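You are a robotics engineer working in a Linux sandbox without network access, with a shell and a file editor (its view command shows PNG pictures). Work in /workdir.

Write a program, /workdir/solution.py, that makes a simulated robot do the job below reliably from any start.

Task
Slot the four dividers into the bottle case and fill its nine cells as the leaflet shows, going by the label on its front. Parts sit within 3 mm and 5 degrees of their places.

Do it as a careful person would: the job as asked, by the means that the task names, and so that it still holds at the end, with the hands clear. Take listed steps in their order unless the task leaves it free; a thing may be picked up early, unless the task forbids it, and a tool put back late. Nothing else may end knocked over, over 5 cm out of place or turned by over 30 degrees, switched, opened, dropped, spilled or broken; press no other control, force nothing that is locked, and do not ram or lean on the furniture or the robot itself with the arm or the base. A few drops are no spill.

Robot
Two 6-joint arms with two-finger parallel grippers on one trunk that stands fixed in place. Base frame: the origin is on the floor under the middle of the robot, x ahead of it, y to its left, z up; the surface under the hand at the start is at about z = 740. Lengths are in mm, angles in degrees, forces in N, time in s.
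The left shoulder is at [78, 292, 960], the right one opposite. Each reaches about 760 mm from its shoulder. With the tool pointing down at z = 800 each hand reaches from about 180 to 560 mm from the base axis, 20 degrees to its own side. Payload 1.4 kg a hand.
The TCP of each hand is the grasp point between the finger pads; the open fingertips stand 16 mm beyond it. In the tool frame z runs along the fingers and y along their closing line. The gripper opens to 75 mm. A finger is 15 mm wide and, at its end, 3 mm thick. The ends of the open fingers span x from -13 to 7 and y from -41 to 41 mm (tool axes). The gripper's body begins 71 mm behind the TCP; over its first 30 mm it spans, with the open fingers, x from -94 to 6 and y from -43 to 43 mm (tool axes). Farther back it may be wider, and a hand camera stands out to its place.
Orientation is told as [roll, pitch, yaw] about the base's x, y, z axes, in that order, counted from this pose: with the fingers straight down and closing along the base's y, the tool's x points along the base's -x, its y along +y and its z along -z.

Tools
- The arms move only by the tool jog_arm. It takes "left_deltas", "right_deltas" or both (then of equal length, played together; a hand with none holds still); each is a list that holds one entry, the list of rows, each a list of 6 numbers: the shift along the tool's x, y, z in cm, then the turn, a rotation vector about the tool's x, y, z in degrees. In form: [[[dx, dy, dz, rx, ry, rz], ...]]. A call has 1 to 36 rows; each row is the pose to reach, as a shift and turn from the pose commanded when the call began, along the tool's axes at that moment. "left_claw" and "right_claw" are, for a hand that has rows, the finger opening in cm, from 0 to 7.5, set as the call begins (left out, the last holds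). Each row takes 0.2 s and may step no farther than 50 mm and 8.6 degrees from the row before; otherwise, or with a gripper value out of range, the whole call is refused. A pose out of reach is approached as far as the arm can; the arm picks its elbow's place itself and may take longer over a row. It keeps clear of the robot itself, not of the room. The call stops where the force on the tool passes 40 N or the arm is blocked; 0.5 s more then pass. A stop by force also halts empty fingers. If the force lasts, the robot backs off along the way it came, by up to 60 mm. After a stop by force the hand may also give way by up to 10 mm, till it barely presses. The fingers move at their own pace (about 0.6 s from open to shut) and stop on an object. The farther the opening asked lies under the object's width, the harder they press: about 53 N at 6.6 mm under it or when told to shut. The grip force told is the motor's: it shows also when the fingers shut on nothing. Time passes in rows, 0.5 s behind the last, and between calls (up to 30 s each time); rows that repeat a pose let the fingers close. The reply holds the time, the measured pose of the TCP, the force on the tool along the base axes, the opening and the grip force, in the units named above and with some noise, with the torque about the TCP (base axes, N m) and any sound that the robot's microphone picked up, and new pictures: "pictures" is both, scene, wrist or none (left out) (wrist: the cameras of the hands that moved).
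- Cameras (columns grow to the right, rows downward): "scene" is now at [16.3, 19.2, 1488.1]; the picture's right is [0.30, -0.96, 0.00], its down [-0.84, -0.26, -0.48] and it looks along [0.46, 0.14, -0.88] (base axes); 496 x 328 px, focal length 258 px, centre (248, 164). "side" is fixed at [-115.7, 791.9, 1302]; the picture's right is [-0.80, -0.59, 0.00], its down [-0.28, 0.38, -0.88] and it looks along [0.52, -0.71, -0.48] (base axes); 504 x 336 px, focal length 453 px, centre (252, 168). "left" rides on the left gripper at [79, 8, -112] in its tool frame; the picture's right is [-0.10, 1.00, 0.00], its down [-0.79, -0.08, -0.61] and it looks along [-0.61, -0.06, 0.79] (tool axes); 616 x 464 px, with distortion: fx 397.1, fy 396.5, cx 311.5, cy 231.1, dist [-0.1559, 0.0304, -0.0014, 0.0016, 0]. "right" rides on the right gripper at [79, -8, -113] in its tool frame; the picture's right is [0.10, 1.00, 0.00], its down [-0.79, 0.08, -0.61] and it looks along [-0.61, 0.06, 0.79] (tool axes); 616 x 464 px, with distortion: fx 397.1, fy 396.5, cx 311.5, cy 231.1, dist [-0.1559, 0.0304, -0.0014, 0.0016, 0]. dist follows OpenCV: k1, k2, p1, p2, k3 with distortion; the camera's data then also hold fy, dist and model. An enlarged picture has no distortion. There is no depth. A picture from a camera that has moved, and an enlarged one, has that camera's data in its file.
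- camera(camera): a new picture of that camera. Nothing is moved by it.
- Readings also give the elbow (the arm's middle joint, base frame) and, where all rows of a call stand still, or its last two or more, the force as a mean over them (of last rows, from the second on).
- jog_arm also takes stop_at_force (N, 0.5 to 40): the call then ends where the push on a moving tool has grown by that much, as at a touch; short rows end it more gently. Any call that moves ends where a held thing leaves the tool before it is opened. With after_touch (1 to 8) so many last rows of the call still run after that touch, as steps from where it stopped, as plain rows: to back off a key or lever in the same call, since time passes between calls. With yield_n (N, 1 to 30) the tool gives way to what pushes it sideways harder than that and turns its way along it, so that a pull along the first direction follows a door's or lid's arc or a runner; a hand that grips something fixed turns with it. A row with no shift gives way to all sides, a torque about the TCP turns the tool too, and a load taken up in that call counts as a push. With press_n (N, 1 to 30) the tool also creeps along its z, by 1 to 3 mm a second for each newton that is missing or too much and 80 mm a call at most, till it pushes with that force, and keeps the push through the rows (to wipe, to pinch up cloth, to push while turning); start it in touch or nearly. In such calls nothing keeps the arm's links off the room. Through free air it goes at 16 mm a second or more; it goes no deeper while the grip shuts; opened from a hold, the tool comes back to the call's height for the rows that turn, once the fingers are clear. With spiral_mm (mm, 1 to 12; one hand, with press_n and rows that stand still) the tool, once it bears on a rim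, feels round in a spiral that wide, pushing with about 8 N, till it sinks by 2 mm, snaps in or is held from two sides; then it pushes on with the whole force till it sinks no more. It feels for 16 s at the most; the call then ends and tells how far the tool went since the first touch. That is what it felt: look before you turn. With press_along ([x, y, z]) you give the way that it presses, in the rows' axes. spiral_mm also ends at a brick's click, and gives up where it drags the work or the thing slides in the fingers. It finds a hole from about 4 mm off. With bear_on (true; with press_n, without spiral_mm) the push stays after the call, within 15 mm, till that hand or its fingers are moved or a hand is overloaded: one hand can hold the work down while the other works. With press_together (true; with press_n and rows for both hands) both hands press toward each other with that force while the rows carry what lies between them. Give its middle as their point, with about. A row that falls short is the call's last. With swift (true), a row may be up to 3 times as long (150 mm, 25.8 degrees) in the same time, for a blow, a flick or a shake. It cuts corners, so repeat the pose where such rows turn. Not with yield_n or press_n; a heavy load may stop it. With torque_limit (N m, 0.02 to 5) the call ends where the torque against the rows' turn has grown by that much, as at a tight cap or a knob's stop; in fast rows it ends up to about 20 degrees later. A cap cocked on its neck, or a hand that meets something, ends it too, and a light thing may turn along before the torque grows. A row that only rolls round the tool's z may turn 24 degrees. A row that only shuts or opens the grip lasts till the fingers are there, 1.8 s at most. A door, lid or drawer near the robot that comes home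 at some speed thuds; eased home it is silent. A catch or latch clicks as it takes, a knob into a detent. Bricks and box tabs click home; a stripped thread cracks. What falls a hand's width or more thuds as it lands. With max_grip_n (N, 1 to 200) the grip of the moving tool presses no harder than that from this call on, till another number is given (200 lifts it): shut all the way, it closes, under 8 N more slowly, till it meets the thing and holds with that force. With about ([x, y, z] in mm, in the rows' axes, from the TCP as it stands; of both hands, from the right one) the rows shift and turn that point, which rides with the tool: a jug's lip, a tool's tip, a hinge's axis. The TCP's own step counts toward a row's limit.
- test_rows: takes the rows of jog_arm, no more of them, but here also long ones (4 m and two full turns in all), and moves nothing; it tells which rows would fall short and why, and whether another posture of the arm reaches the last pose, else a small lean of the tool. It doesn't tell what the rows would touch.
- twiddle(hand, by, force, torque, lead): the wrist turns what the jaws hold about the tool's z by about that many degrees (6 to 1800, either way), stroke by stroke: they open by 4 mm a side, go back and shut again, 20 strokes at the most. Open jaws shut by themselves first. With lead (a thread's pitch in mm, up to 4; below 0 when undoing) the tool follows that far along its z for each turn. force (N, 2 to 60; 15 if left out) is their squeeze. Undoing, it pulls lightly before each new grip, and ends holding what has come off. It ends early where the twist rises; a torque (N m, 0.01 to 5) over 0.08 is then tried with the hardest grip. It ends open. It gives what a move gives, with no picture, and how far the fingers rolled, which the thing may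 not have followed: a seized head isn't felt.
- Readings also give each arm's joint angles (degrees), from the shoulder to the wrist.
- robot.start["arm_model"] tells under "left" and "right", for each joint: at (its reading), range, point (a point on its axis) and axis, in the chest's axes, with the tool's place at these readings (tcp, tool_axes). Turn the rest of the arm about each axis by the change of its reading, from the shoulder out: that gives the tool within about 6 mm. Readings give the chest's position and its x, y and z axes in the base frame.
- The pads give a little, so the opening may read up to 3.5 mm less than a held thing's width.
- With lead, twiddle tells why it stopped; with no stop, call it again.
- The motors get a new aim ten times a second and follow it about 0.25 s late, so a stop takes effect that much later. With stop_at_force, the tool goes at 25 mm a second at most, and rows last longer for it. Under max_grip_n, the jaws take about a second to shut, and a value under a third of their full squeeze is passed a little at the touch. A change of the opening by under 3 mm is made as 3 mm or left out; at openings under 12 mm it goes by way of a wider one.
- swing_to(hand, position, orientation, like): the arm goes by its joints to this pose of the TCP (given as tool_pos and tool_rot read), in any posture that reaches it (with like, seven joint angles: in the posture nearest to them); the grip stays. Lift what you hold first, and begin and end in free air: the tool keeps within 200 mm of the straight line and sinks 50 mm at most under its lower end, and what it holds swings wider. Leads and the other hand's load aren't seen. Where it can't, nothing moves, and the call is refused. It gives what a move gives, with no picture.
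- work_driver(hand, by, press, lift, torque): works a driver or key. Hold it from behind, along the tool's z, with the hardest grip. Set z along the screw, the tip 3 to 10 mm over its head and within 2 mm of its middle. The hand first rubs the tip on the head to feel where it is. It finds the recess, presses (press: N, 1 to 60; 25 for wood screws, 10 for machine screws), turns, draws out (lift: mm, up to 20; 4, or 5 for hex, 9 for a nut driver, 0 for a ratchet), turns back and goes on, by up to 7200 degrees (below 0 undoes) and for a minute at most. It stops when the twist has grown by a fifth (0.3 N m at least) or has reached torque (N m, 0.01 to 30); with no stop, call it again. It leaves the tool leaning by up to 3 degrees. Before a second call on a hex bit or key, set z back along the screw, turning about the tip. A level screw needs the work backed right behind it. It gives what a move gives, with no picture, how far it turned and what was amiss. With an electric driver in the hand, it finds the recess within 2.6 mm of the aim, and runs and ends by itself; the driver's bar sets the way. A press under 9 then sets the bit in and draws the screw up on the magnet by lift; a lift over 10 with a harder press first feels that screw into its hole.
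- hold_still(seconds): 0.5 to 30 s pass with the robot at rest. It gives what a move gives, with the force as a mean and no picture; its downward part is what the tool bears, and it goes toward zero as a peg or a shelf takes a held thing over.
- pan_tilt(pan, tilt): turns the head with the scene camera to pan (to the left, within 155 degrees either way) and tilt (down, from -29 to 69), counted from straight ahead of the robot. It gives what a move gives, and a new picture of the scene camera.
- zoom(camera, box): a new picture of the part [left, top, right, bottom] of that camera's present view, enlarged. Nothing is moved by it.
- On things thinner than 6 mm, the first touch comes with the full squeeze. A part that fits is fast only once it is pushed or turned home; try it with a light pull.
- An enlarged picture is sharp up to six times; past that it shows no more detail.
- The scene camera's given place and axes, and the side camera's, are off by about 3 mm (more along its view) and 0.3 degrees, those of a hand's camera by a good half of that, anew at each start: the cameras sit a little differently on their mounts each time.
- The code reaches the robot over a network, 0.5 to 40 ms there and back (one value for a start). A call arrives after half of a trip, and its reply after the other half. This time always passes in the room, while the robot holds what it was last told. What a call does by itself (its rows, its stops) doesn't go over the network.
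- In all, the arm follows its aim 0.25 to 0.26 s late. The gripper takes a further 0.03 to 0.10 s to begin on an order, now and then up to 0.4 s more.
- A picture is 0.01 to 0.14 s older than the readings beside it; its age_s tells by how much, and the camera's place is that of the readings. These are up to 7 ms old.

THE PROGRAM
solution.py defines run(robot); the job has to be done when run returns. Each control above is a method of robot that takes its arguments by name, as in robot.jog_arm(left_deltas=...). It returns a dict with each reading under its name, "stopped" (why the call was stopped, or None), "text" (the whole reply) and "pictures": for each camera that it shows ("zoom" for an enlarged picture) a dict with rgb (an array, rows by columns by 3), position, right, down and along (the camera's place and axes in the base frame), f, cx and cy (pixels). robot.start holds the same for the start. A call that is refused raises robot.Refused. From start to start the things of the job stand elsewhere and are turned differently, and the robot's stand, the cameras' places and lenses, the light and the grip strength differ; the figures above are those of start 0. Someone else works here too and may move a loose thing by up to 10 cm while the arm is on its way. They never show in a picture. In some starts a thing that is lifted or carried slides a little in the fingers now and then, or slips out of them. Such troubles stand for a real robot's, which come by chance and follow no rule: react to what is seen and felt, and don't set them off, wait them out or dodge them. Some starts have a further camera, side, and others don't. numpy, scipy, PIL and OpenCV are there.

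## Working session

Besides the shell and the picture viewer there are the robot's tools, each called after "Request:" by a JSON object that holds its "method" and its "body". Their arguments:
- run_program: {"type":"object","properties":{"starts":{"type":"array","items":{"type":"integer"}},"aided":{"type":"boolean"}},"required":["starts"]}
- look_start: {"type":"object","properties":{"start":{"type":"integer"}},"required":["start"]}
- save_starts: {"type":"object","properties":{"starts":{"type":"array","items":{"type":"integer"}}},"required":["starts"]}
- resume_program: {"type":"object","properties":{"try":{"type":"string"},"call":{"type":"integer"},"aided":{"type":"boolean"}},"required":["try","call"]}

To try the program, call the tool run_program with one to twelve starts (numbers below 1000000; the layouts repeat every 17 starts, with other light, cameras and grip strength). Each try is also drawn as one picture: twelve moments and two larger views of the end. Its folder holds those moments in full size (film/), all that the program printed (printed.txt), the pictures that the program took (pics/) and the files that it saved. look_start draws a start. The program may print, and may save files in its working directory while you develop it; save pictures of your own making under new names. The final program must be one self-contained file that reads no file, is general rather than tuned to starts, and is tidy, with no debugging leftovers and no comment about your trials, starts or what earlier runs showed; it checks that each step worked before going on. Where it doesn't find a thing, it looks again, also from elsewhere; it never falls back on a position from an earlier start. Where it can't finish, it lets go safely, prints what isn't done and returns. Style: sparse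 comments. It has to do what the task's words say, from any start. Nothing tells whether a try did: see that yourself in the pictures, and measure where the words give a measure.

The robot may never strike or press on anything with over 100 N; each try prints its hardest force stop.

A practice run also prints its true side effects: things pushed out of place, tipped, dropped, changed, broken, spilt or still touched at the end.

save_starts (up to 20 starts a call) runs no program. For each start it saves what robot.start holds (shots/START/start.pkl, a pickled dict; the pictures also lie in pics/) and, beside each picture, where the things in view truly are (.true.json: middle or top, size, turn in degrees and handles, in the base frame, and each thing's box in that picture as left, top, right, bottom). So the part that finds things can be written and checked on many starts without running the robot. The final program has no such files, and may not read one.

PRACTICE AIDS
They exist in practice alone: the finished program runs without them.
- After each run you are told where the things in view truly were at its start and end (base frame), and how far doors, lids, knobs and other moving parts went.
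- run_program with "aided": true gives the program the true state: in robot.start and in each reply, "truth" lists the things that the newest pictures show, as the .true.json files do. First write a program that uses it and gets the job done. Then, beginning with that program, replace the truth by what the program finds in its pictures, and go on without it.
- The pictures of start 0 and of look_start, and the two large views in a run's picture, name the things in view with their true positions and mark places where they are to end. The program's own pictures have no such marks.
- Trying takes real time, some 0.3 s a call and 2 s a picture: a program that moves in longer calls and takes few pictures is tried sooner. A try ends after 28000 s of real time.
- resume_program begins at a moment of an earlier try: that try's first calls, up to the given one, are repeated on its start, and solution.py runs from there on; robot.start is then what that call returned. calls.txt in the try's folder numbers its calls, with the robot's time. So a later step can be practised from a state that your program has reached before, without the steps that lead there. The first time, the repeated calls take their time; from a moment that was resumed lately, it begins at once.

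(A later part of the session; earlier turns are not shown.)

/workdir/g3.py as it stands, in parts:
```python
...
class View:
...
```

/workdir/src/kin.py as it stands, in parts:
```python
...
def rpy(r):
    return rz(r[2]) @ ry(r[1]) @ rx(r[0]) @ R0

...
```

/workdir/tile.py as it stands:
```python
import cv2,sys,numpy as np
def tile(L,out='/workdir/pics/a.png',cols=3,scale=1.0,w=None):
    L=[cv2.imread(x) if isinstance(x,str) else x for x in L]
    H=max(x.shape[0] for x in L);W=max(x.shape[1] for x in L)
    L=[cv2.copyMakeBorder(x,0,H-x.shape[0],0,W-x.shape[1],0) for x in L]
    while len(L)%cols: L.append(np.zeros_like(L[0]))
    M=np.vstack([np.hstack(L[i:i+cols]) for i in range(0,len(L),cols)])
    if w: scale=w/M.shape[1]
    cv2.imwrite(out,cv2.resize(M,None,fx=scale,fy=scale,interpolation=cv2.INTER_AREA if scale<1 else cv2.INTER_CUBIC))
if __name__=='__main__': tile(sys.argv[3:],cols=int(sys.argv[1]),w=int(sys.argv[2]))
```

Request:
{"method": "run_program", "body": {"starts": [20,21,22,23,24,25,26,27,28,29,30,31], "aided": true}}

```text
start 20: the program ran to its end; ended at 7 s after 7 calls; force stops 0; side effects: none; picture: runs/009_start20/film.png
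truly, at the start (base frame, mm): bottle case middle [325.0, 107.0, 783.0], turned -164.0 degrees; divider middle [245.0, 293.0, 785.0], turned -55.0 degrees; divider middle [286.0, 322.0, 785.0], turned -55.0 degrees; divider middle [327.0, 350.0, 785.0], turned -55.0 degrees; divider middle [368.0, 379.0, 785.0], turned -55.0 degrees; body wash bottle middle [204.0, -40.0, 808.0], turned 174.0 degrees; shampoo bottle middle [242.0, -220.0, 808.0], turned -177.0 degrees; hand lotion bottle middle [240.0, -313.0, 808.0], turned -79.0 degrees; shampoo bottle middle [335.0, -128.0, 808.0], turned -104.0 degrees; hand lotion bottle middle [367.0, -202.0, 808.0], turned -71.0 degrees; body wash bottle middle [346.0, -290.0, 808.0], turned -88.0 degrees; hand lotion bottle middle [441.0, -101.0, 808.0], turned -67.0 degrees; body wash bottle middle [468.0, -170.0, 808.0], turned -13.0 degrees; shampoo bottle middle [526.0, -273.0, 808.0], turned -58.0 degrees; divider holder middle [307.0, 336.0, 754.0], turned -55.0 degrees; leaflet middle [673.0, 82.0, 873.0], turned -84.0 degrees
truly, at the end (base frame, mm): bottle case middle [325.0, 107.0, 783.0], turned -164.0 degrees; divider middle [245.0, 293.0, 785.0], turned -55.0 degrees; divider middle [286.0, 322.0, 785.0], turned -55.0 degrees; divider middle [327.0, 350.0, 785.0], turned -55.0 degrees; divider middle [368.0, 379.0, 785.0], turned -55.0 degrees; body wash bottle middle [204.0, -40.0, 808.0], turned 174.0 degrees; shampoo bottle middle [242.0, -220.0, 808.0], turned -177.0 degrees; hand lotion bottle middle [240.0, -313.0, 808.0], turned -79.0 degrees; shampoo bottle middle [335.0, -128.0, 808.0], turned -104.0 degrees; hand lotion bottle middle [367.0, -202.0, 808.0], turned -71.0 degrees; body wash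 bottle middle [346.0, -290.0, 808.0], turned -88.0 degrees; hand lotion bottle middle [441.0, -101.0, 808.0], turned -67.0 degrees; body wash bottle middle [468.0, -170.0, 808.0], turned -13.0 degrees; shampoo bottle middle [526.0, -273.0, 808.0], turned -58.0 degrees; divider holder middle [307.0, 336.0, 754.0], turned -55.0 degrees

start 21: the program ran to its end; ended at 7 s after 7 calls; force stops 0; side effects: none; picture: runs/009_start21/film.png
truly, at the start (base frame, mm): bottle case middle [422.0, -29.0, 783.0], turned -77.0 degrees; divider middle [269.0, 167.0, 785.0], turned -93.0 degrees; divider middle [319.0, 165.0, 785.0], turned -93.0 degrees; divider middle [369.0, 162.0, 785.0], turned -93.0 degrees; divider middle [419.0, 160.0, 785.0], turned -93.0 degrees; body wash bottle middle [307.0, -178.0, 808.0], turned -140.0 degrees; shampoo bottle middle [268.0, -256.0, 808.0], turned -158.0 degrees; hand lotion bottle middle [344.0, -374.0, 808.0], turned -138.0 degrees; shampoo bottle middle [427.0, -197.0, 808.0], turned -121.0 degrees; hand lotion bottle middle [374.0, -297.0, 808.0], turned -75.0 degrees; body wash bottle middle [434.0, -377.0, 808.0], turned -82.0 degrees; hand lotion bottle middle [557.0, -220.0, 808.0], turned -39.0 degrees; body wash bottle middle [593.0, -306.0, 808.0], turned -38.0 degrees; shampoo bottle middle [646.0, -380.0, 808.0], turned -40.0 degrees; divider holder middle [344.0, 163.0, 754.0], turned -93.0 degrees; leaflet middle [654.0, 85.0, 873.0], turned -86.0 degrees
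truly, at the end (base frame, mm): bottle case middle [422.0, -29.0, 783.0], turned -77.0 degrees; divider middle [269.0, 167.0, 785.0], turned -93.0 degrees; divider middle [319.0, 165.0, 785.0], turned -93.0 degrees; divider middle [369.0, 162.0, 785.0], turned -93.0 degrees; divider middle [419.0, 160.0, 785.0], turned -93.0 degrees; body wash bottle middle [307.0, -178.0, 808.0], turned -140.0 degrees; shampoo bottle middle [268.0, -256.0, 808.0], turned -158.0 degrees; hand lotion bottle middle [344.0, -374.0, 808.0], turned -138.0 degrees; shampoo bottle middle [427.0, -197.0, 808.0], turned -121.0 degrees; hand lotion bottle middle [374.0, -297.0, 808.0], turned -75.0 degrees; body wash bottle middle [434.0, -377.0, 808.0], turned -82.0 degrees; hand lotion bottle middle [557.0, -220.0, 808.0], turned -39.0 degrees; body wash bottle middle [593.0, -306.0, 808.0], turned -38.0 degrees; shampoo bottle middle [646.0, -380.0, 808.0], turned -40.0 degrees; divider holder middle [344.0, 163.0, 754.0], turned -93.0 degrees

start 22: the program ran to its end; ended at 7 s after 7 calls; force stops 0; side effects: none; picture: runs/009_start22/film.png
truly, at the start (base frame, mm): bottle case middle [375.0, 27.0, 783.0], turned 0.0 degrees; divider middle [371.0, 274.0, 785.0], turned -79.0 degrees; divider middle [420.0, 284.0, 785.0], turned -79.0 degrees; divider middle [469.0, 294.0, 785.0], turned -79.0 degrees; divider middle [518.0, 304.0, 785.0], turned -79.0 degrees; body wash bottle middle [343.0, -126.0, 808.0], turned 27.0 degrees; shampoo bottle middle [307.0, -245.0, 808.0], turned 151.0 degrees; hand lotion bottle middle [306.0, -328.0, 808.0], turned -151.0 degrees; shampoo bottle middle [540.0, -127.0, 808.0], turned -88.0 degrees; hand lotion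 bottle middle [398.0, -213.0, 808.0], turned -68.0 degrees; body wash bottle middle [394.0, -426.0, 808.0], turned -54.0 degrees; hand lotion bottle middle [459.0, -121.0, 808.0], turned 159.0 degrees; body wash bottle middle [515.0, -210.0, 808.0], turned -31.0 degrees; shampoo bottle middle [553.0, -388.0, 808.0], turned 64.0 degrees; divider holder middle [444.0, 289.0, 754.0], turned -79.0 degrees
truly, at the end (base frame, mm): bottle case middle [375.0, 27.0, 783.0], turned 0.0 degrees; divider middle [371.0, 274.0, 785.0], turned -79.0 degrees; divider middle [420.0, 284.0, 785.0], turned -79.0 degrees; divider middle [469.0, 294.0, 785.0], turned -79.0 degrees; divider middle [518.0, 304.0, 785.0], turned -79.0 degrees; body wash bottle middle [343.0, -126.0, 808.0], turned 27.0 degrees; shampoo bottle middle [307.0, -245.0, 808.0], turned 151.0 degrees; hand lotion bottle middle [306.0, -328.0, 808.0], turned -151.0 degrees; shampoo bottle middle [540.0, -127.0, 808.0], turned -88.0 degrees; hand lotion bottle middle [398.0, -213.0, 808.0], turned -68.0 degrees; body wash bottle middle [394.0, -426.0, 808.0], turned -54.0 degrees; hand lotion bottle middle [459.0, -121.0, 808.0], turned 159.0 degrees; body wash bottle middle [515.0, -210.0, 808.0], turned -31.0 degrees; shampoo bottle middle [553.0, -388.0, 808.0], turned 64.0 degrees; divider holder middle [444.0, 289.0, 754.0], turned -79.0 degrees

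start 23: the program ran to its end; ended at 5 s after 7 calls; force stops 0; side effects: none; picture: runs/009_start23/film.png
truly, at the start (base frame, mm): bottle case middle [483.0, 25.0, 783.0], turned -177.0 degrees; divider middle [391.0, 290.0, 785.0], turned -80.0 degrees; divider middle [441.0, 299.0, 785.0], turned -80.0 degrees; divider middle [490.0, 308.0, 785.0], turned -80.0 degrees; divider middle [539.0, 317.0, 785.0], turned -80.0 degrees; body wash bottle middle [248.0, -153.0, 808.0], turned 179.0 degrees; shampoo bottle middle [303.0, -225.0, 808.0], turned 26.0 degrees; hand lotion bottle middle [294.0, -361.0, 808.0], turned -97.0 degrees; shampoo bottle middle [319.0, -132.0, 808.0], turned -75.0 degrees; hand lotion bottle middle [402.0, -266.0, 808.0], turned -93.0 degrees; body wash bottle middle [442.0, -355.0, 808.0], turned -81.0 degrees; hand lotion bottle middle [502.0, -166.0, 808.0], turned -83.0 degrees; body wash bottle middle [574.0, -238.0, 808.0], turned -66.0 degrees; shampoo bottle middle [502.0, -271.0, 808.0], turned 27.0 degrees; divider holder middle [465.0, 304.0, 754.0], turned -80.0 degrees
truly, at the end (base frame, mm): bottle case middle [483.0, 25.0, 783.0], turned -177.0 degrees; divider middle [391.0, 290.0, 785.0], turned -80.0 degrees; divider middle [441.0, 299.0, 785.0], turned -80.0 degrees; divider middle [490.0, 308.0, 785.0], turned -80.0 degrees; divider middle [539.0, 317.0, 785.0], turned -80.0 degrees; body wash bottle middle [248.0, -153.0, 808.0], turned 179.0 degrees; shampoo bottle middle [303.0, -225.0, 808.0], turned 26.0 degrees; hand lotion bottle middle [294.0, -361.0, 808.0], turned -97.0 degrees; shampoo bottle middle [319.0, -132.0, 808.0], turned -75.0 degrees; hand lotion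 bottle middle [402.0, -266.0, 808.0], turned -93.0 degrees; body wash bottle middle [442.0, -355.0, 808.0], turned -81.0 degrees; hand lotion bottle middle [502.0, -166.0, 808.0], turned -83.0 degrees; body wash bottle middle [574.0, -238.0, 808.0], turned -66.0 degrees; shampoo bottle middle [502.0, -271.0, 808.0], turned 27.0 degrees; divider holder middle [465.0, 304.0, 754.0], turned -80.0 degrees

start 24: the program ran to its end; ended at 6 s after 7 calls; force stops 0; side effects: none; picture: runs/009_start24/film.png
truly, at the start (base frame, mm): bottle case middle [543.0, 167.0, 783.0], turned -8.0 degrees; divider middle [448.0, 400.0, 785.0], turned -75.0 degrees; divider middle [496.0, 413.0, 785.0], turned -75.0 degrees; divider middle [545.0, 425.0, 785.0], turned -75.0 degrees; divider middle [593.0, 438.0, 785.0], turned -75.0 degrees; body wash bottle middle [491.0, 17.0, 808.0], turned -179.0 degrees; shampoo bottle middle [396.0, -131.0, 808.0], turned -161.0 degrees; hand lotion bottle middle [321.0, -254.0, 808.0], turned -140.0 degrees; shampoo bottle middle [580.0, 36.0, 808.0], turned -101.0 degrees; hand lotion bottle middle [350.0, -38.0, 808.0], turned -122.0 degrees; body wash bottle middle [439.0, -216.0, 808.0], turned -45.0 degrees; hand lotion bottle middle [631.0, -65.0, 808.0], turned -25.0 degrees; body wash bottle middle [527.0, -117.0, 808.0], turned -81.0 degrees; shampoo bottle middle [522.0, -271.0, 808.0], turned -161.0 degrees; divider holder middle [521.0, 419.0, 754.0], turned -75.0 degrees
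truly, at the end (base frame, mm): bottle case middle [543.0, 167.0, 783.0], turned -8.0 degrees; divider middle [448.0, 400.0, 785.0], turned -75.0 degrees; divider middle [496.0, 413.0, 785.0], turned -75.0 degrees; divider middle [545.0, 425.0, 785.0], turned -75.0 degrees; divider middle [593.0, 438.0, 785.0], turned -75.0 degrees; body wash bottle middle [491.0, 17.0, 808.0], turned -179.0 degrees; shampoo bottle middle [396.0, -131.0, 808.0], turned -161.0 degrees; hand lotion bottle middle [321.0, -254.0, 808.0], turned -140.0 degrees; shampoo bottle middle [580.0, 36.0, 808.0], turned -101.0 degrees; hand lotion bottle middle [350.0, -38.0, 808.0], turned -122.0 degrees; body wash bottle middle [439.0, -216.0, 808.0], turned -45.0 degrees; hand lotion bottle middle [631.0, -65.0, 808.0], turned -25.0 degrees; body wash bottle middle [527.0, -117.0, 808.0], turned -81.0 degrees; shampoo bottle middle [522.0, -271.0, 808.0], turned -161.0 degrees; divider holder middle [521.0, 419.0, 754.0], turned -75.0 degrees

start 25: the program ran to its end; ended at 6 s after 7 calls; force stops 0; side effects: none; picture: runs/009_start25/film.png
truly, at the start (base frame, mm): bottle case middle [548.0, 119.0, 783.0], turned 59.0 degrees; divider middle [418.0, 421.0, 785.0], turned -119.0 degrees; divider middle [462.0, 397.0, 785.0], turned -119.0 degrees; divider middle [506.0, 373.0, 785.0], turned -119.0 degrees; divider middle [549.0, 350.0, 785.0], turned -119.0 degrees; body wash bottle middle [367.0, -20.0, 808.0], turned -170.0 degrees; shampoo bottle middle [430.0, -137.0, 808.0], turned -134.0 degrees; hand lotion bottle middle [376.0, -293.0, 808.0], turned -144.0 degrees; shampoo bottle middle [509.0, -117.0, 808.0], turned -116.0 degrees; hand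 lotion bottle middle [481.0, -230.0, 808.0], turned -96.0 degrees; body wash bottle middle [469.0, -297.0, 808.0], turned -16.0 degrees; hand lotion bottle middle [598.0, -116.0, 808.0], turned -51.0 degrees; body wash bottle middle [681.0, -217.0, 808.0], turned -20.0 degrees; shampoo bottle middle [649.0, -315.0, 808.0], turned 10.0 degrees; divider holder middle [484.0, 385.0, 754.0], turned -119.0 degrees
truly, at the end (base frame, mm): bottle case middle [548.0, 119.0, 783.0], turned 59.0 degrees; divider middle [418.0, 421.0, 785.0], turned -119.0 degrees; divider middle [462.0, 397.0, 785.0], turned -119.0 degrees; divider middle [506.0, 373.0, 785.0], turned -119.0 degrees; divider middle [549.0, 350.0, 785.0], turned -119.0 degrees; body wash bottle middle [367.0, -20.0, 808.0], turned -170.0 degrees; shampoo bottle middle [430.0, -137.0, 808.0], turned -134.0 degrees; hand lotion bottle middle [376.0, -293.0, 808.0], turned -144.0 degrees; shampoo bottle middle [509.0, -117.0, 808.0], turned -116.0 degrees; hand lotion bottle middle [481.0, -230.0, 808.0], turned -96.0 degrees; body wash bottle middle [469.0, -297.0, 808.0], turned -16.0 degrees; hand lotion bottle middle [598.0, -116.0, 808.0], turned -51.0 degrees; body wash bottle middle [681.0, -217.0, 808.0], turned -20.0 degrees; shampoo bottle middle [649.0, -315.0, 808.0], turned 10.0 degrees; divider holder middle [484.0, 385.0, 754.0], turned -119.0 degrees

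start 26: the program ran to its end; ended at 6 s after 7 calls; force stops 0; side effects: none; picture: runs/009_start26/film.png
truly, at the start (base frame, mm): bottle case middle [514.0, 153.0, 783.0], turned 90.0 degrees; divider middle [479.0, 390.0, 785.0], turned -107.0 degrees; divider middle [527.0, 376.0, 785.0], turned -107.0 degrees; divider middle [575.0, 361.0, 785.0], turned -107.0 degrees; divider middle [623.0, 347.0, 785.0], turned -107.0 degrees; body wash bottle middle [436.0, 8.0, 808.0], turned -167.0 degrees; shampoo bottle middle [308.0, -146.0, 808.0], turned 172.0 degrees; hand lotion bottle middle [299.0, -269.0, 808.0], turned 29.0 degrees; shampoo bottle middle [356.0, -16.0, 808.0], turned -127.0 degrees; hand lotion bottle middle [421.0, -119.0, 808.0], turned -68.0 degrees; body wash bottle middle [483.0, -264.0, 808.0], turned -31.0 degrees; hand lotion bottle middle [604.0, -107.0, 808.0], turned -37.0 degrees; body wash bottle middle [572.0, -204.0, 808.0], turned -14.0 degrees; shampoo bottle middle [629.0, -275.0, 808.0], turned 4.0 degrees; divider holder middle [551.0, 369.0, 754.0], turned -107.0 degrees
truly, at the end (base frame, mm): bottle case middle [514.0, 153.0, 783.0], turned 90.0 degrees; divider middle [479.0, 390.0, 785.0], turned -107.0 degrees; divider middle [527.0, 376.0, 785.0], turned -107.0 degrees; divider middle [575.0, 361.0, 785.0], turned -107.0 degrees; divider middle [623.0, 347.0, 785.0], turned -107.0 degrees; body wash bottle middle [436.0, 8.0, 808.0], turned -167.0 degrees; shampoo bottle middle [308.0, -146.0, 808.0], turned 172.0 degrees; hand lotion bottle middle [299.0, -269.0, 808.0], turned 29.0 degrees; shampoo bottle middle [356.0, -16.0, 808.0], turned -127.0 degrees; hand lotion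 bottle middle [421.0, -119.0, 808.0], turned -68.0 degrees; body wash bottle middle [483.0, -264.0, 808.0], turned -31.0 degrees; hand lotion bottle middle [604.0, -107.0, 808.0], turned -37.0 degrees; body wash bottle middle [572.0, -204.0, 808.0], turned -14.0 degrees; shampoo bottle middle [629.0, -275.0, 808.0], turned 4.0 degrees; divider holder middle [551.0, 369.0, 754.0], turned -107.0 degrees

start 27: the program ran to its end; ended at 6 s after 7 calls; force stops 0; side effects: none; picture: runs/009_start27/film.png
truly, at the start (base frame, mm): bottle case middle [488.0, 154.0, 783.0], turned -66.0 degrees; divider middle [468.0, 471.0, 785.0], turned -126.0 degrees; divider middle [509.0, 442.0, 785.0], turned -126.0 degrees; divider middle [549.0, 413.0, 785.0], turned -126.0 degrees; divider middle [590.0, 384.0, 785.0], turned -126.0 degrees; body wash bottle middle [395.0, -2.0, 808.0], turned -154.0 degrees; shampoo bottle middle [347.0, -125.0, 808.0], turned 94.0 degrees; hand lotion bottle middle [433.0, -114.0, 808.0], turned -126.0 degrees; shampoo bottle middle [536.0, -60.0, 808.0], turned -32.0 degrees; hand lotion bottle middle [503.0, -144.0, 808.0], turned -94.0 degrees; body wash bottle middle [440.0, -233.0, 808.0], turned -40.0 degrees; hand lotion bottle middle [648.0, -62.0, 808.0], turned -64.0 degrees; body wash bottle middle [690.0, -160.0, 808.0], turned -40.0 degrees; shampoo bottle middle [657.0, -251.0, 808.0], turned -46.0 degrees; divider holder middle [529.0, 428.0, 754.0], turned -126.0 degrees
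truly, at the end (base frame, mm): bottle case middle [488.0, 154.0, 783.0], turned -66.0 degrees; divider middle [468.0, 471.0, 785.0], turned -126.0 degrees; divider middle [509.0, 442.0, 785.0], turned -126.0 degrees; divider middle [549.0, 413.0, 785.0], turned -126.0 degrees; divider middle [590.0, 384.0, 785.0], turned -126.0 degrees; body wash bottle middle [395.0, -2.0, 808.0], turned -154.0 degrees; shampoo bottle middle [347.0, -125.0, 808.0], turned 94.0 degrees; hand lotion bottle middle [433.0, -114.0, 808.0], turned -126.0 degrees; shampoo bottle middle [536.0, -60.0, 808.0], turned -32.0 degrees; hand lotion bottle middle [503.0, -144.0, 808.0], turned -94.0 degrees; body wash bottle middle [440.0, -233.0, 808.0], turned -40.0 degrees; hand lotion bottle middle [648.0, -62.0, 808.0], turned -64.0 degrees; body wash bottle middle [690.0, -160.0, 808.0], turned -40.0 degrees; shampoo bottle middle [657.0, -251.0, 808.0], turned -46.0 degrees; divider holder middle [529.0, 428.0, 754.0], turned -126.0 degrees

start 28: the program ran to its end; ended at 8 s after 7 calls; force stops 0; side effects: none; picture: runs/009_start28/film.png
truly, at the start (base frame, mm): bottle case middle [392.0, 57.0, 783.0], turned -101.0 degrees; divider middle [286.0, 326.0, 785.0], turned -118.0 degrees; divider middle [330.0, 302.0, 785.0], turned -118.0 degrees; divider middle [374.0, 279.0, 785.0], turned -118.0 degrees; divider middle [418.0, 255.0, 785.0], turned -118.0 degrees; body wash bottle middle [390.0, -117.0, 808.0], turned 97.0 degrees; shampoo bottle middle [234.0, -201.0, 808.0], turned -142.0 degrees; hand lotion bottle middle [272.0, -280.0, 808.0], turned -120.0 degrees; shampoo bottle middle [351.0, -228.0, 808.0], turned -139.0 degrees;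 hand lotion bottle middle [389.0, -307.0, 808.0], turned 85.0 degrees; body wash bottle middle [238.0, -374.0, 808.0], turned -44.0 degrees; hand lotion bottle middle [489.0, -118.0, 808.0], turned -67.0 degrees; body wash bottle middle [513.0, -288.0, 808.0], turned -21.0 degrees; shampoo bottle middle [527.0, -391.0, 808.0], turned -27.0 degrees; divider holder middle [352.0, 291.0, 754.0], turned -118.0 degrees; leaflet middle [722.0, -51.0, 873.0], turned -72.0 degrees
truly, at the end (base frame, mm): bottle case middle [392.0, 57.0, 783.0], turned -101.0 degrees; divider middle [286.0, 326.0, 785.0], turned -118.0 degrees; divider middle [330.0, 302.0, 785.0], turned -118.0 degrees; divider middle [374.0, 279.0, 785.0], turned -118.0 degrees; divider middle [418.0, 255.0, 785.0], turned -118.0 degrees; body wash bottle middle [390.0, -117.0, 808.0], turned 97.0 degrees; shampoo bottle middle [234.0, -201.0, 808.0], turned -142.0 degrees; hand lotion bottle middle [272.0, -280.0, 808.0], turned -120.0 degrees; shampoo bottle middle [351.0, -228.0, 808.0], turned -139.0 degrees; hand lotion bottle middle [389.0, -307.0, 808.0], turned 85.0 degrees; body wash bottle middle [238.0, -374.0, 808.0], turned -44.0 degrees; hand lotion bottle middle [489.0, -118.0, 808.0], turned -67.0 degrees; body wash bottle middle [513.0, -288.0, 808.0], turned -21.0 degrees; shampoo bottle middle [527.0, -391.0, 808.0], turned -27.0 degrees; divider holder middle [352.0, 291.0, 754.0], turned -118.0 degrees

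start 29: the program ran to its end; ended at 7 s after 7 calls; force stops 0; side effects: none; picture: runs/009_start29/film.png
truly, at the start (base frame, mm): bottle case middle [476.0, 96.0, 783.0], turned 173.0 degrees; divider middle [421.0, 306.0, 785.0], turned -92.0 degrees; divider middle [471.0, 305.0, 785.0], turned -92.0 degrees; divider middle [521.0, 303.0, 785.0], turned -92.0 degrees; divider middle [571.0, 301.0, 785.0], turned -92.0 degrees; body wash bottle middle [306.0, -37.0, 808.0], turned -172.0 degrees; shampoo bottle middle [274.0, -195.0, 808.0], turned -40.0 degrees; hand lotion bottle middle [287.0, -292.0, 808.0], turned -172.0 degrees; shampoo bottle middle [441.0, -88.0, 808.0], turned -85.0 degrees; hand lotion bottle middle [375.0, -162.0, 808.0], turned -74.0 degrees; body wash bottle middle [392.0, -235.0, 808.0], turned 154.0 degrees; hand lotion bottle middle [548.0, -80.0, 808.0], turned -58.0 degrees; body wash bottle middle [481.0, -181.0, 808.0], turned -18.0 degrees; shampoo bottle middle [527.0, -294.0, 808.0], turned 134.0 degrees; divider holder middle [496.0, 304.0, 754.0], turned -92.0 degrees
truly, at the end (base frame, mm): bottle case middle [476.0, 96.0, 783.0], turned 173.0 degrees; divider middle [421.0, 306.0, 785.0], turned -92.0 degrees; divider middle [471.0, 305.0, 785.0], turned -92.0 degrees; divider middle [521.0, 303.0, 785.0], turned -92.0 degrees; divider middle [571.0, 301.0, 785.0], turned -92.0 degrees; body wash bottle middle [306.0, -37.0, 808.0], turned -172.0 degrees; shampoo bottle middle [274.0, -195.0, 808.0], turned -40.0 degrees; hand lotion bottle middle [287.0, -292.0, 808.0], turned -172.0 degrees; shampoo bottle middle [441.0, -88.0, 808.0], turned -85.0 degrees; hand lotion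 bottle middle [375.0, -162.0, 808.0], turned -74.0 degrees; body wash bottle middle [392.0, -235.0, 808.0], turned 154.0 degrees; hand lotion bottle middle [548.0, -80.0, 808.0], turned -58.0 degrees; body wash bottle middle [481.0, -181.0, 808.0], turned -18.0 degrees; shampoo bottle middle [527.0, -294.0, 808.0], turned 134.0 degrees; divider holder middle [496.0, 304.0, 754.0], turned -92.0 degrees

start 30: the program ran to its end; ended at 6 s after 7 calls; force stops 0; side effects: none; picture: runs/009_start30/film.png
truly, at the start (base frame, mm): bottle case middle [389.0, 217.0, 783.0], turned 137.0 degrees; divider middle [390.0, 453.0, 785.0], turned -77.0 degrees; divider middle [439.0, 464.0, 785.0], turned -77.0 degrees; divider middle [488.0, 475.0, 785.0], turned -77.0 degrees; divider middle [537.0, 486.0, 785.0], turned -77.0 degrees; body wash bottle middle [245.0, 58.0, 808.0], turned -136.0 degrees; shampoo bottle middle [285.0, -78.0, 808.0], turned -148.0 degrees; hand lotion bottle middle [248.0, -182.0, 808.0], turned -147.0 degrees; shampoo bottle middle [374.0, -10.0, 808.0], turned -115.0 degrees; hand lotion bottle middle [382.0, -111.0, 808.0], turned -164.0 degrees; body wash bottle middle [325.0, -229.0, 808.0], turned -61.0 degrees; hand lotion bottle middle [480.0, -6.0, 808.0], turned -54.0 degrees; body wash bottle middle [576.0, -102.0, 808.0], turned -23.0 degrees; shampoo bottle middle [502.0, -99.0, 808.0], turned 15.0 degrees; divider holder middle [464.0, 469.0, 754.0], turned -77.0 degrees
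truly, at the end (base frame, mm): bottle case middle [389.0, 217.0, 783.0], turned 137.0 degrees; divider middle [390.0, 453.0, 785.0], turned -77.0 degrees; divider middle [439.0, 464.0, 785.0], turned -77.0 degrees; divider middle [488.0, 475.0, 785.0], turned -77.0 degrees; divider middle [537.0, 486.0, 785.0], turned -77.0 degrees; body wash bottle middle [245.0, 58.0, 808.0], turned -136.0 degrees; shampoo bottle middle [285.0, -78.0, 808.0], turned -148.0 degrees; hand lotion bottle middle [248.0, -182.0, 808.0], turned -147.0 degrees; shampoo bottle middle [374.0, -10.0, 808.0], turned -115.0 degrees; hand lotion bottle middle [382.0, -111.0, 808.0], turned -164.0 degrees; body wash bottle middle [325.0, -229.0, 808.0], turned -61.0 degrees; hand lotion bottle middle [480.0, -6.0, 808.0], turned -54.0 degrees; body wash bottle middle [576.0, -102.0, 808.0], turned -23.0 degrees; shampoo bottle middle [502.0, -99.0, 808.0], turned 15.0 degrees; divider holder middle [464.0, 469.0, 754.0], turned -77.0 degrees

start 31: the program ran to its end; ended at 8 s after 7 calls; force stops 0; side effects: none; picture: runs/009_start31/film.png
truly, at the start (base frame, mm): bottle case middle [436.0, 30.0, 783.0], turned 145.0 degrees; divider middle [313.0, 287.0, 785.0], turned -98.0 degrees; divider middle [362.0, 280.0, 785.0], turned -98.0 degrees; divider middle [412.0, 273.0, 785.0], turned -98.0 degrees; divider middle [461.0, 266.0, 785.0], turned -98.0 degrees; body wash bottle middle [208.0, -149.0, 808.0], turned -138.0 degrees; shampoo bottle middle [236.0, -238.0, 808.0], turned -157.0 degrees; hand lotion bottle middle [309.0, -254.0, 808.0], turned -149.0 degrees; shampoo bottle middle [366.0, -175.0, 808.0], turned -137.0 degrees; hand lotion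 bottle middle [382.0, -252.0, 808.0], turned 163.0 degrees; body wash bottle middle [345.0, -328.0, 808.0], turned -66.0 degrees; hand lotion bottle middle [513.0, -173.0, 808.0], turned -151.0 degrees; body wash bottle middle [463.0, -272.0, 808.0], turned -3.0 degrees; shampoo bottle middle [431.0, -374.0, 808.0], turned -17.0 degrees; divider holder middle [387.0, 276.0, 754.0], turned -98.0 degrees; leaflet middle [686.0, -34.0, 873.0], turned -84.0 degrees
truly, at the end (base frame, mm): bottle case middle [436.0, 30.0, 783.0], turned 145.0 degrees; divider middle [313.0, 287.0, 785.0], turned -98.0 degrees; divider middle [362.0, 280.0, 785.0], turned -98.0 degrees; divider middle [412.0, 273.0, 785.0], turned -98.0 degrees; divider middle [461.0, 266.0, 785.0], turned -98.0 degrees; body wash bottle middle [208.0, -149.0, 808.0], turned -138.0 degrees; shampoo bottle middle [236.0, -238.0, 808.0], turned -157.0 degrees; hand lotion bottle middle [309.0, -254.0, 808.0], turned -149.0 degrees; shampoo bottle middle [366.0, -175.0, 808.0], turned -137.0 degrees; hand lotion bottle middle [382.0, -252.0, 808.0], turned 163.0 degrees; body wash bottle middle [345.0, -328.0, 808.0], turned -66.0 degrees; hand lotion bottle middle [513.0, -173.0, 808.0], turned -151.0 degrees; body wash bottle middle [463.0, -272.0, 808.0], turned -3.0 degrees; shampoo bottle middle [431.0, -374.0, 808.0], turned -17.0 degrees; divider holder middle [387.0, 276.0, 754.0], turned -98.0 degrees
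```

Request:
{"method": "run_program", "body": {"starts": [32,33], "aided": true}}

```text
start 32: the program ran to its end; ended at 6 s after 7 calls; force stops 0; side effects: none; picture: runs/010_start32/film.png
truly, at the start (base frame, mm): bottle case middle [431.0, 4.0, 783.0], turned -19.0 degrees; divider middle [401.0, 207.0, 785.0], turned -76.0 degrees; divider middle [449.0, 219.0, 785.0], turned -76.0 degrees; divider middle [498.0, 232.0, 785.0], turned -76.0 degrees; divider middle [546.0, 244.0, 785.0], turned -76.0 degrees; body wash bottle middle [343.0, -151.0, 808.0], turned -160.0 degrees; shampoo bottle middle [334.0, -257.0, 808.0], turned -150.0 degrees; hand lotion bottle middle [393.0, -345.0, 808.0], turned -122.0 degrees; shampoo bottle middle [418.0, -181.0, 808.0], turned -121.0 degrees; hand lotion bottle middle [489.0, -196.0, 808.0], turned -85.0 degrees; body wash bottle middle [439.0, -264.0, 808.0], turned -77.0 degrees; hand lotion bottle middle [591.0, -170.0, 808.0], turned -61.0 degrees; body wash bottle middle [578.0, -243.0, 808.0], turned -13.0 degrees; shampoo bottle middle [667.0, -338.0, 808.0], turned -33.0 degrees; divider holder middle [474.0, 225.0, 754.0], turned -76.0 degrees
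truly, at the end (base frame, mm): bottle case middle [431.0, 4.0, 783.0], turned -19.0 degrees; divider middle [401.0, 207.0, 785.0], turned -76.0 degrees; divider middle [449.0, 219.0, 785.0], turned -76.0 degrees; divider middle [498.0, 232.0, 785.0], turned -76.0 degrees; divider middle [546.0, 244.0, 785.0], turned -76.0 degrees; body wash bottle middle [343.0, -151.0, 808.0], turned -160.0 degrees; shampoo bottle middle [334.0, -257.0, 808.0], turned -150.0 degrees; hand lotion bottle middle [393.0, -345.0, 808.0], turned -122.0 degrees; shampoo bottle middle [418.0, -181.0, 808.0], turned -121.0 degrees; hand lotion bottle middle [489.0, -196.0, 808.0], turned -85.0 degrees; body wash bottle middle [439.0, -264.0, 808.0], turned -77.0 degrees; hand lotion bottle middle [591.0, -170.0, 808.0], turned -61.0 degrees; body wash bottle middle [578.0, -243.0, 808.0], turned -13.0 degrees; shampoo bottle middle [667.0, -338.0, 808.0], turned -33.0 degrees; divider holder middle [474.0, 225.0, 754.0], turned -76.0 degrees

start 33: the program ran to its end; ended at 6 s after 7 calls; force stops 0; side effects: none; picture: runs/010_start33/film.png
truly, at the start (base frame, mm): bottle case middle [422.0, 194.0, 783.0], turned 76.0 degrees; divider middle [421.0, 448.0, 785.0], turned -92.0 degrees; divider middle [471.0, 446.0, 785.0], turned -92.0 degrees; divider middle [521.0, 444.0, 785.0], turned -92.0 degrees; divider middle [571.0, 443.0, 785.0], turned -92.0 degrees; body wash bottle middle [257.0, 108.0, 808.0], turned -178.0 degrees; shampoo bottle middle [310.0, -40.0, 808.0], turned -149.0 degrees; hand lotion bottle middle [277.0, -141.0, 808.0], turned -139.0 degrees; shampoo bottle middle [438.0, -28.0, 808.0], turned -104.0 degrees; hand lotion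 bottle middle [421.0, -101.0, 808.0], turned -83.0 degrees; body wash bottle middle [400.0, -173.0, 808.0], turned 172.0 degrees; hand lotion bottle middle [568.0, -5.0, 808.0], turned -87.0 degrees; body wash bottle middle [558.0, -74.0, 808.0], turned 6.0 degrees; shampoo bottle middle [542.0, -149.0, 808.0], turned -38.0 degrees; divider holder middle [496.0, 445.0, 754.0], turned -92.0 degrees
truly, at the end (base frame, mm): bottle case middle [422.0, 194.0, 783.0], turned 76.0 degrees; divider middle [421.0, 448.0, 785.0], turned -92.0 degrees; divider middle [471.0, 446.0, 785.0], turned -92.0 degrees; divider middle [521.0, 444.0, 785.0], turned -92.0 degrees; divider middle [571.0, 443.0, 785.0], turned -92.0 degrees; body wash bottle middle [257.0, 108.0, 808.0], turned -178.0 degrees; shampoo bottle middle [310.0, -40.0, 808.0], turned -149.0 degrees; hand lotion bottle middle [277.0, -141.0, 808.0], turned -139.0 degrees; shampoo bottle middle [438.0, -28.0, 808.0], turned -104.0 degrees; hand lotion bottle middle [421.0, -101.0, 808.0], turned -83.0 degrees; body wash bottle middle [400.0, -173.0, 808.0], turned 172.0 degrees; hand lotion bottle middle [568.0, -5.0, 808.0], turned -87.0 degrees; body wash bottle middle [558.0, -74.0, 808.0], turned 6.0 degrees; shampoo bottle middle [542.0, -149.0, 808.0], turned -38.0 degrees; divider holder middle [496.0, 445.0, 754.0], turned -92.0 degrees
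```

```bash
cd /workdir; python3 tile.py 4 1984 $(for i in $(seq 17 32); do ls runs/0*_start$i/pics/004_zoom.png; done)
```

```text
ls: cannot access 'runs/0*_start18/pics/004_zoom.png': No such file or directory
ls: cannot access 'runs/0*_start19/pics/004_zoom.png': No such file or directory
ls: cannot access 'runs/0*_start20/pics/004_zoom.png': No such file or directory
ls: cannot access 'runs/0*_start21/pics/004_zoom.png': No such file or directory
ls: cannot access 'runs/0*_start22/pics/004_zoom.png': No such file or directory
ls: cannot access 'runs/0*_start24/pics/004_zoom.png': No such file or directory
ls: cannot access 'runs/0*_start25/pics/004_zoom.png': No such file or directory
ls: cannot access 'runs/0*_start28/pics/004_zoom.png': No such file or directory
ls: cannot access 'runs/0*_start29/pics/004_zoom.png': No such file or directory
ls: cannot access 'runs/0*_start30/pics/004_zoom.png': No such file or directory
ls: cannot access 'runs/0*_start31/pics/004_zoom.png': No such file or directory
```

View /workdir/pics/a.png

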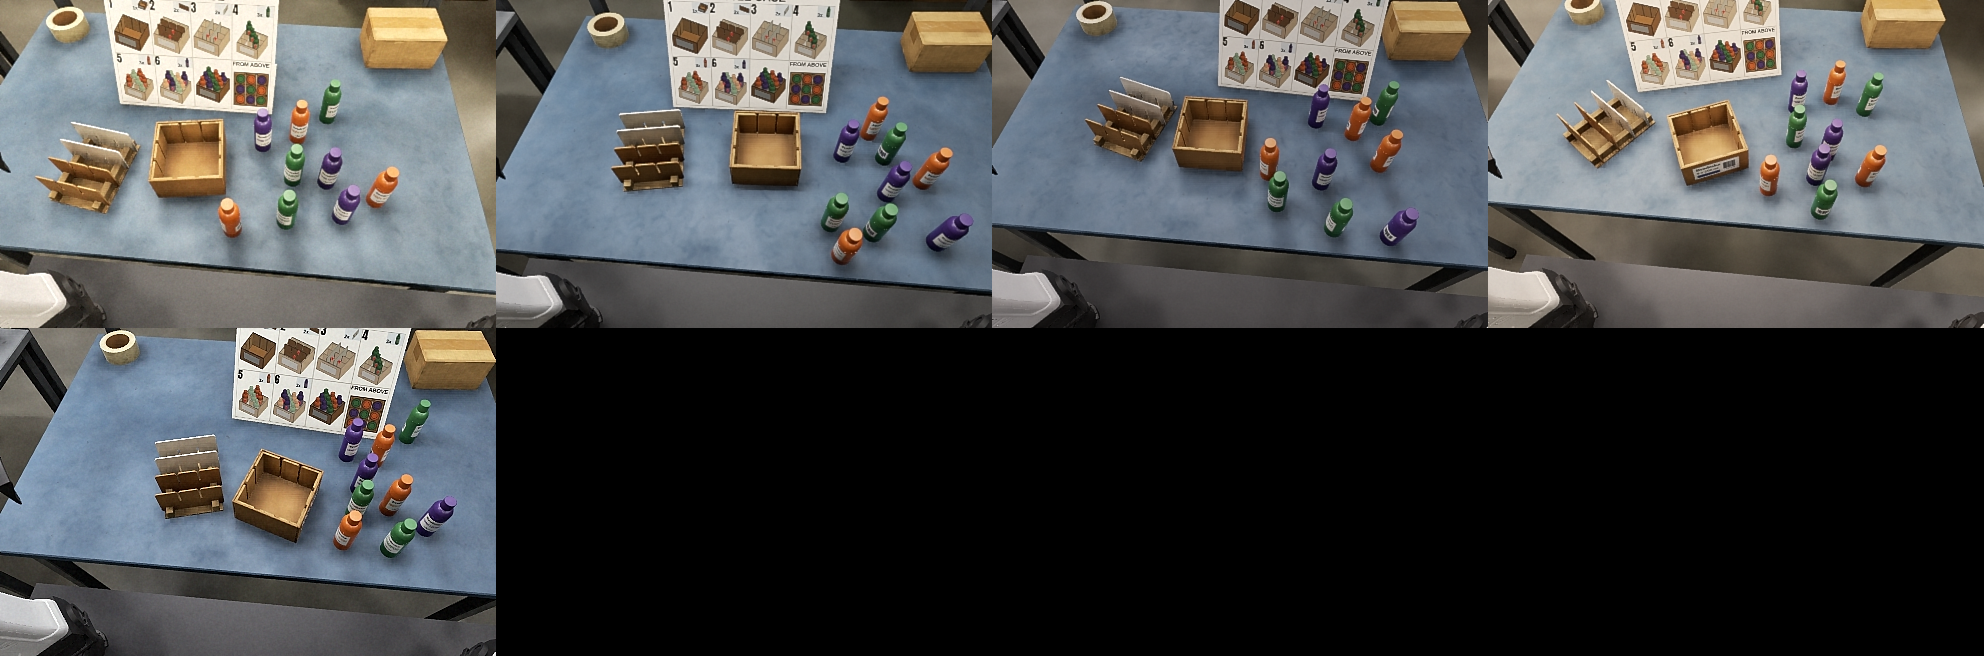

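```bash
cd /workdir
python3 - <<'E'
import pickle,glob,numpy as np,cv2
D={}
for i in range(17,34):
    L=pickle.load(open(glob.glob(f'runs/0*_start{i}/log.pkl')[0],'rb'))
    V=[p for e in L for p in e['reply'].get('pictures',{}).values()]
    T=[e['reply']['truth'] for e in L if e['name']=='pan_tilt'][0]
    D[i-17]=dict(views=V,truth=T)
pickle.dump(D,open('survey.pkl','wb'))
print(len(V),[t for t in T if t['name'] in('leaflet',)], [ [t['name'] for t in D[i]['truth'] if 'bottle' not in t['name'] and 'divider' not in t['name']] for i in D])
L=pickle.load(open('runs/003_start0/log.pkl','rb'))
ims={}
for e in L:
    for k,p in e['reply'].get('pictures',{}).items():
        if k=='left': w=round(e['state']['left_gripper_width']); ims.setdefault(w,p); 
print(list(ims), {k:v for k,v in p.items() if k!='rgb'})
from tile import tile
o=[]
for w in sorted(ims)[::-1][:3]:
    im=np.uint8(255*(ims[w]['rgb'][:,:,::-1]/255.)**.5).copy()
    for x in range(0,616,50): cv2.line(im,(x,455),(x,463),(0,0,255)); cv2.putText(im,str(x),(x,452),0,.35,(0,0,255))
    for y in range(0,464,50): cv2.line(im,(0,y),(8,y),(0,0,255)); cv2.putText(im,str(y),(10,y),0,.35,(0,0,255))
    o.append(im)
tile(o,cols=3)
E
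```

```text
5 [] [[], [], [], [], [], [], [], [], [], [], [], [], [], [], [], [], []]
[75, 0, 30] {'position': array([ 312.3,  223.9, 1009.3]), 'right': array([0.099 , 0.995 , 0.0101]), 'down': array([ 0.7781, -0.0837,  0.6225]), 'along': array([ 0.6203, -0.0537, -0.7825]), 'f': 397.1, 'cx': 311.5, 'cy': 231.1, 'fy': 396.5, 'dist': array([-0.1559,  0.0304, -0.0014,  0.0016,  0.    ]), 'model': 'radial', 'age_s': 0.051}
```

View /workdir/pics/a.png

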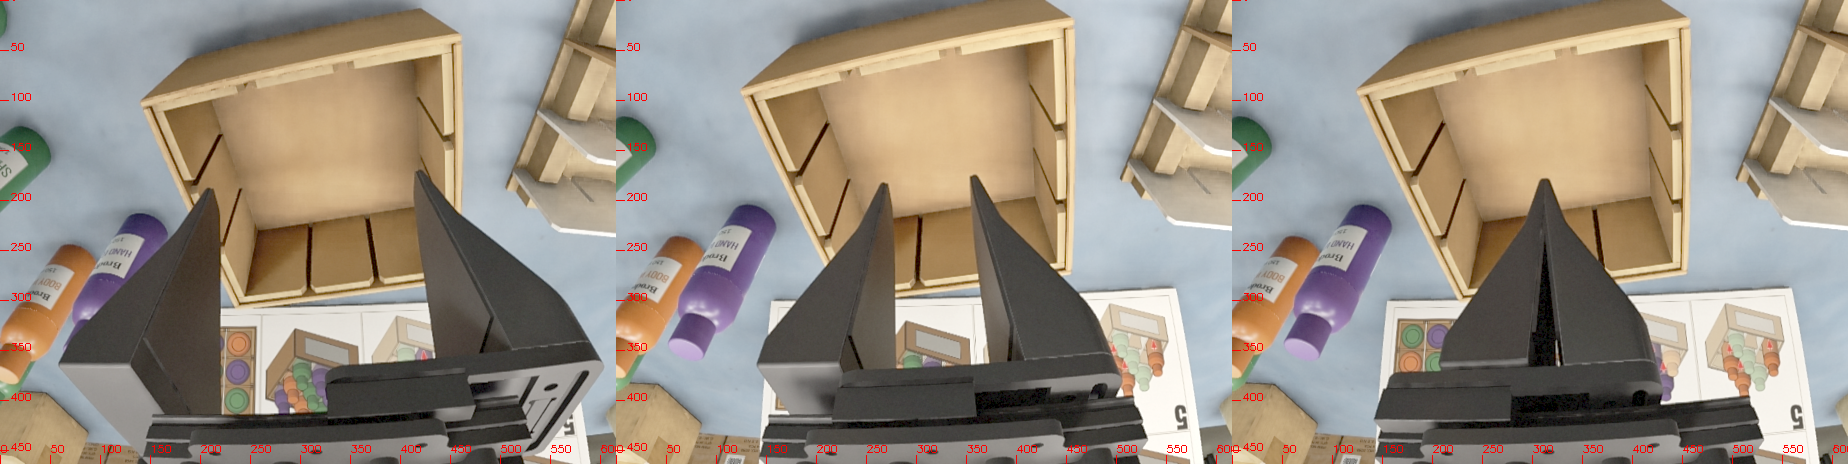

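```bash
cd /workdir; python3 - <<'E'
from g3 import *
L=pickle.load(open('runs/003_start0/log.pkl','rb'))
e=[e for e in L if 'left' in e['reply'].get('pictures',{})][0]; v=View(e['reply']['pictures']['left'])
p=np.array(e['state']['left_tool_pos']);R=rpy(e['state']['left_tool_rot']); c=R.T@(v.pos-p); C=R.T@v.R; print(c,C.T.round(4).tolist())
K=np.array([[v.fx,0,v.c[0]],[0,v.fy,v.c[1]],[0,0,1]])
def ray(u): 
    x=cv2.undistortPoints(np.float64([[u]]),K,v.d)[0,0]; return C@[*x,1]
def tri(a,b,dy):
    ra,rb=ray(a),ray(b); t=np.linalg.lstsq(np.c_[ra,-rb],np.array([0,-dy,0]),rcond=None)[0]; return c+ra*t[0]
print('tipL',tri((210,188),(885-616,184),22.5),'tipR',tri((419,171),(975-616,176),-22.5))
print('rootL outer',tri((60,364),(757-616,364),22.5),'inner',tri((133,363),(843-616,360),22.5),'kneeL',tri((66,343),(765-616,339),22.5))
for u in [(210,188),(190,220),(130,288),(66,343),(60,364),(133,363),(170,275),(419,171),(440,203),(462,218),(560,290),(587,340),(512,349),(465,265),(327,368),(600,360)]:
    r=ray(u); print(u,c+r*(5-c[0])/r[0])
for u in [(220,215),(220,300),(220,410)]:
    r=ray(u); print('back',u,c+r*(-38.5-c[1])/r[1])
for u in [(414,200),(422,280),(432,355)]:
    r=ray(u); print('back',u,c+r*(38.5-c[1])/r[1])
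a=cv2.imread('runs/004_start0/pics/015_right.png')[0:230,200:430]; b=cv2.imread('runs/004_start0/pics/018_right.png')[0:230,0:230]
d=cv2.imread('runs/004_start0/pics/002_left.png')[0:230,130:500]; f=cv2.imread('runs/004_start0/pics/007_left.png')[0:330,80:480]
tile([cv2.resize(x,None,fx=s,fy=s,interpolation=cv2.INTER_CUBIC) for x,s in((a,3),(d,3),(b,3),(f,2.1))],cols=2)
E
```

```text
[  78.97    8.81 -111.83] [[-0.098, 0.9952, -0.0004], [-0.7888, -0.0779, -0.6097], [-0.6068, -0.0595, 0.7926]]
tipL [  6.2  -36.6   14.65] tipR [ 4.05 41.77 17.69]
rootL outer [  4.56 -61.21 -60.86] inner [  6.86 -39.39 -62.06] kneeL [  9.21 -58.2  -57.91]
(210, 188) [  5.   -37.35  16.73]
(190, 220) [  5.   -40.17  -3.68]
(130, 288) [  5.   -50.61 -35.32]
(66, 343) [  5.   -62.24 -54.65]
(60, 364) [  5.   -60.8  -61.16]
(133, 363) [  5.   -40.63 -60.78]
(170, 275) [  5.   -39.53 -30.83]
(419, 171) [ 5.   41.35 16.05]
(440, 203) [ 5.   43.51 -5.6 ]
(462, 218) [  5.    48.09 -14.57]
(560, 290) [  5.    63.81 -47.42]
(587, 340) [  5.    62.99 -62.96]
(512, 349) [  5.    45.22 -62.9 ]
(465, 265) [  5.    42.69 -35.37]
(327, 368) [  5.     4.86 -63.75]
(600, 360) [  5.    63.27 -68.41]
back (220, 215) [-11.72 -38.5   22.57]
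back (220, 300) [-32.82 -38.5   -5.91]
back (220, 410) [-55.4  -38.5  -40.84]
back (414, 200) [-3.12 38.5   9.27]
back (422, 280) [-23.96  38.5  -11.29]
back (432, 355) [-37.96  38.5  -33.7 ]
```

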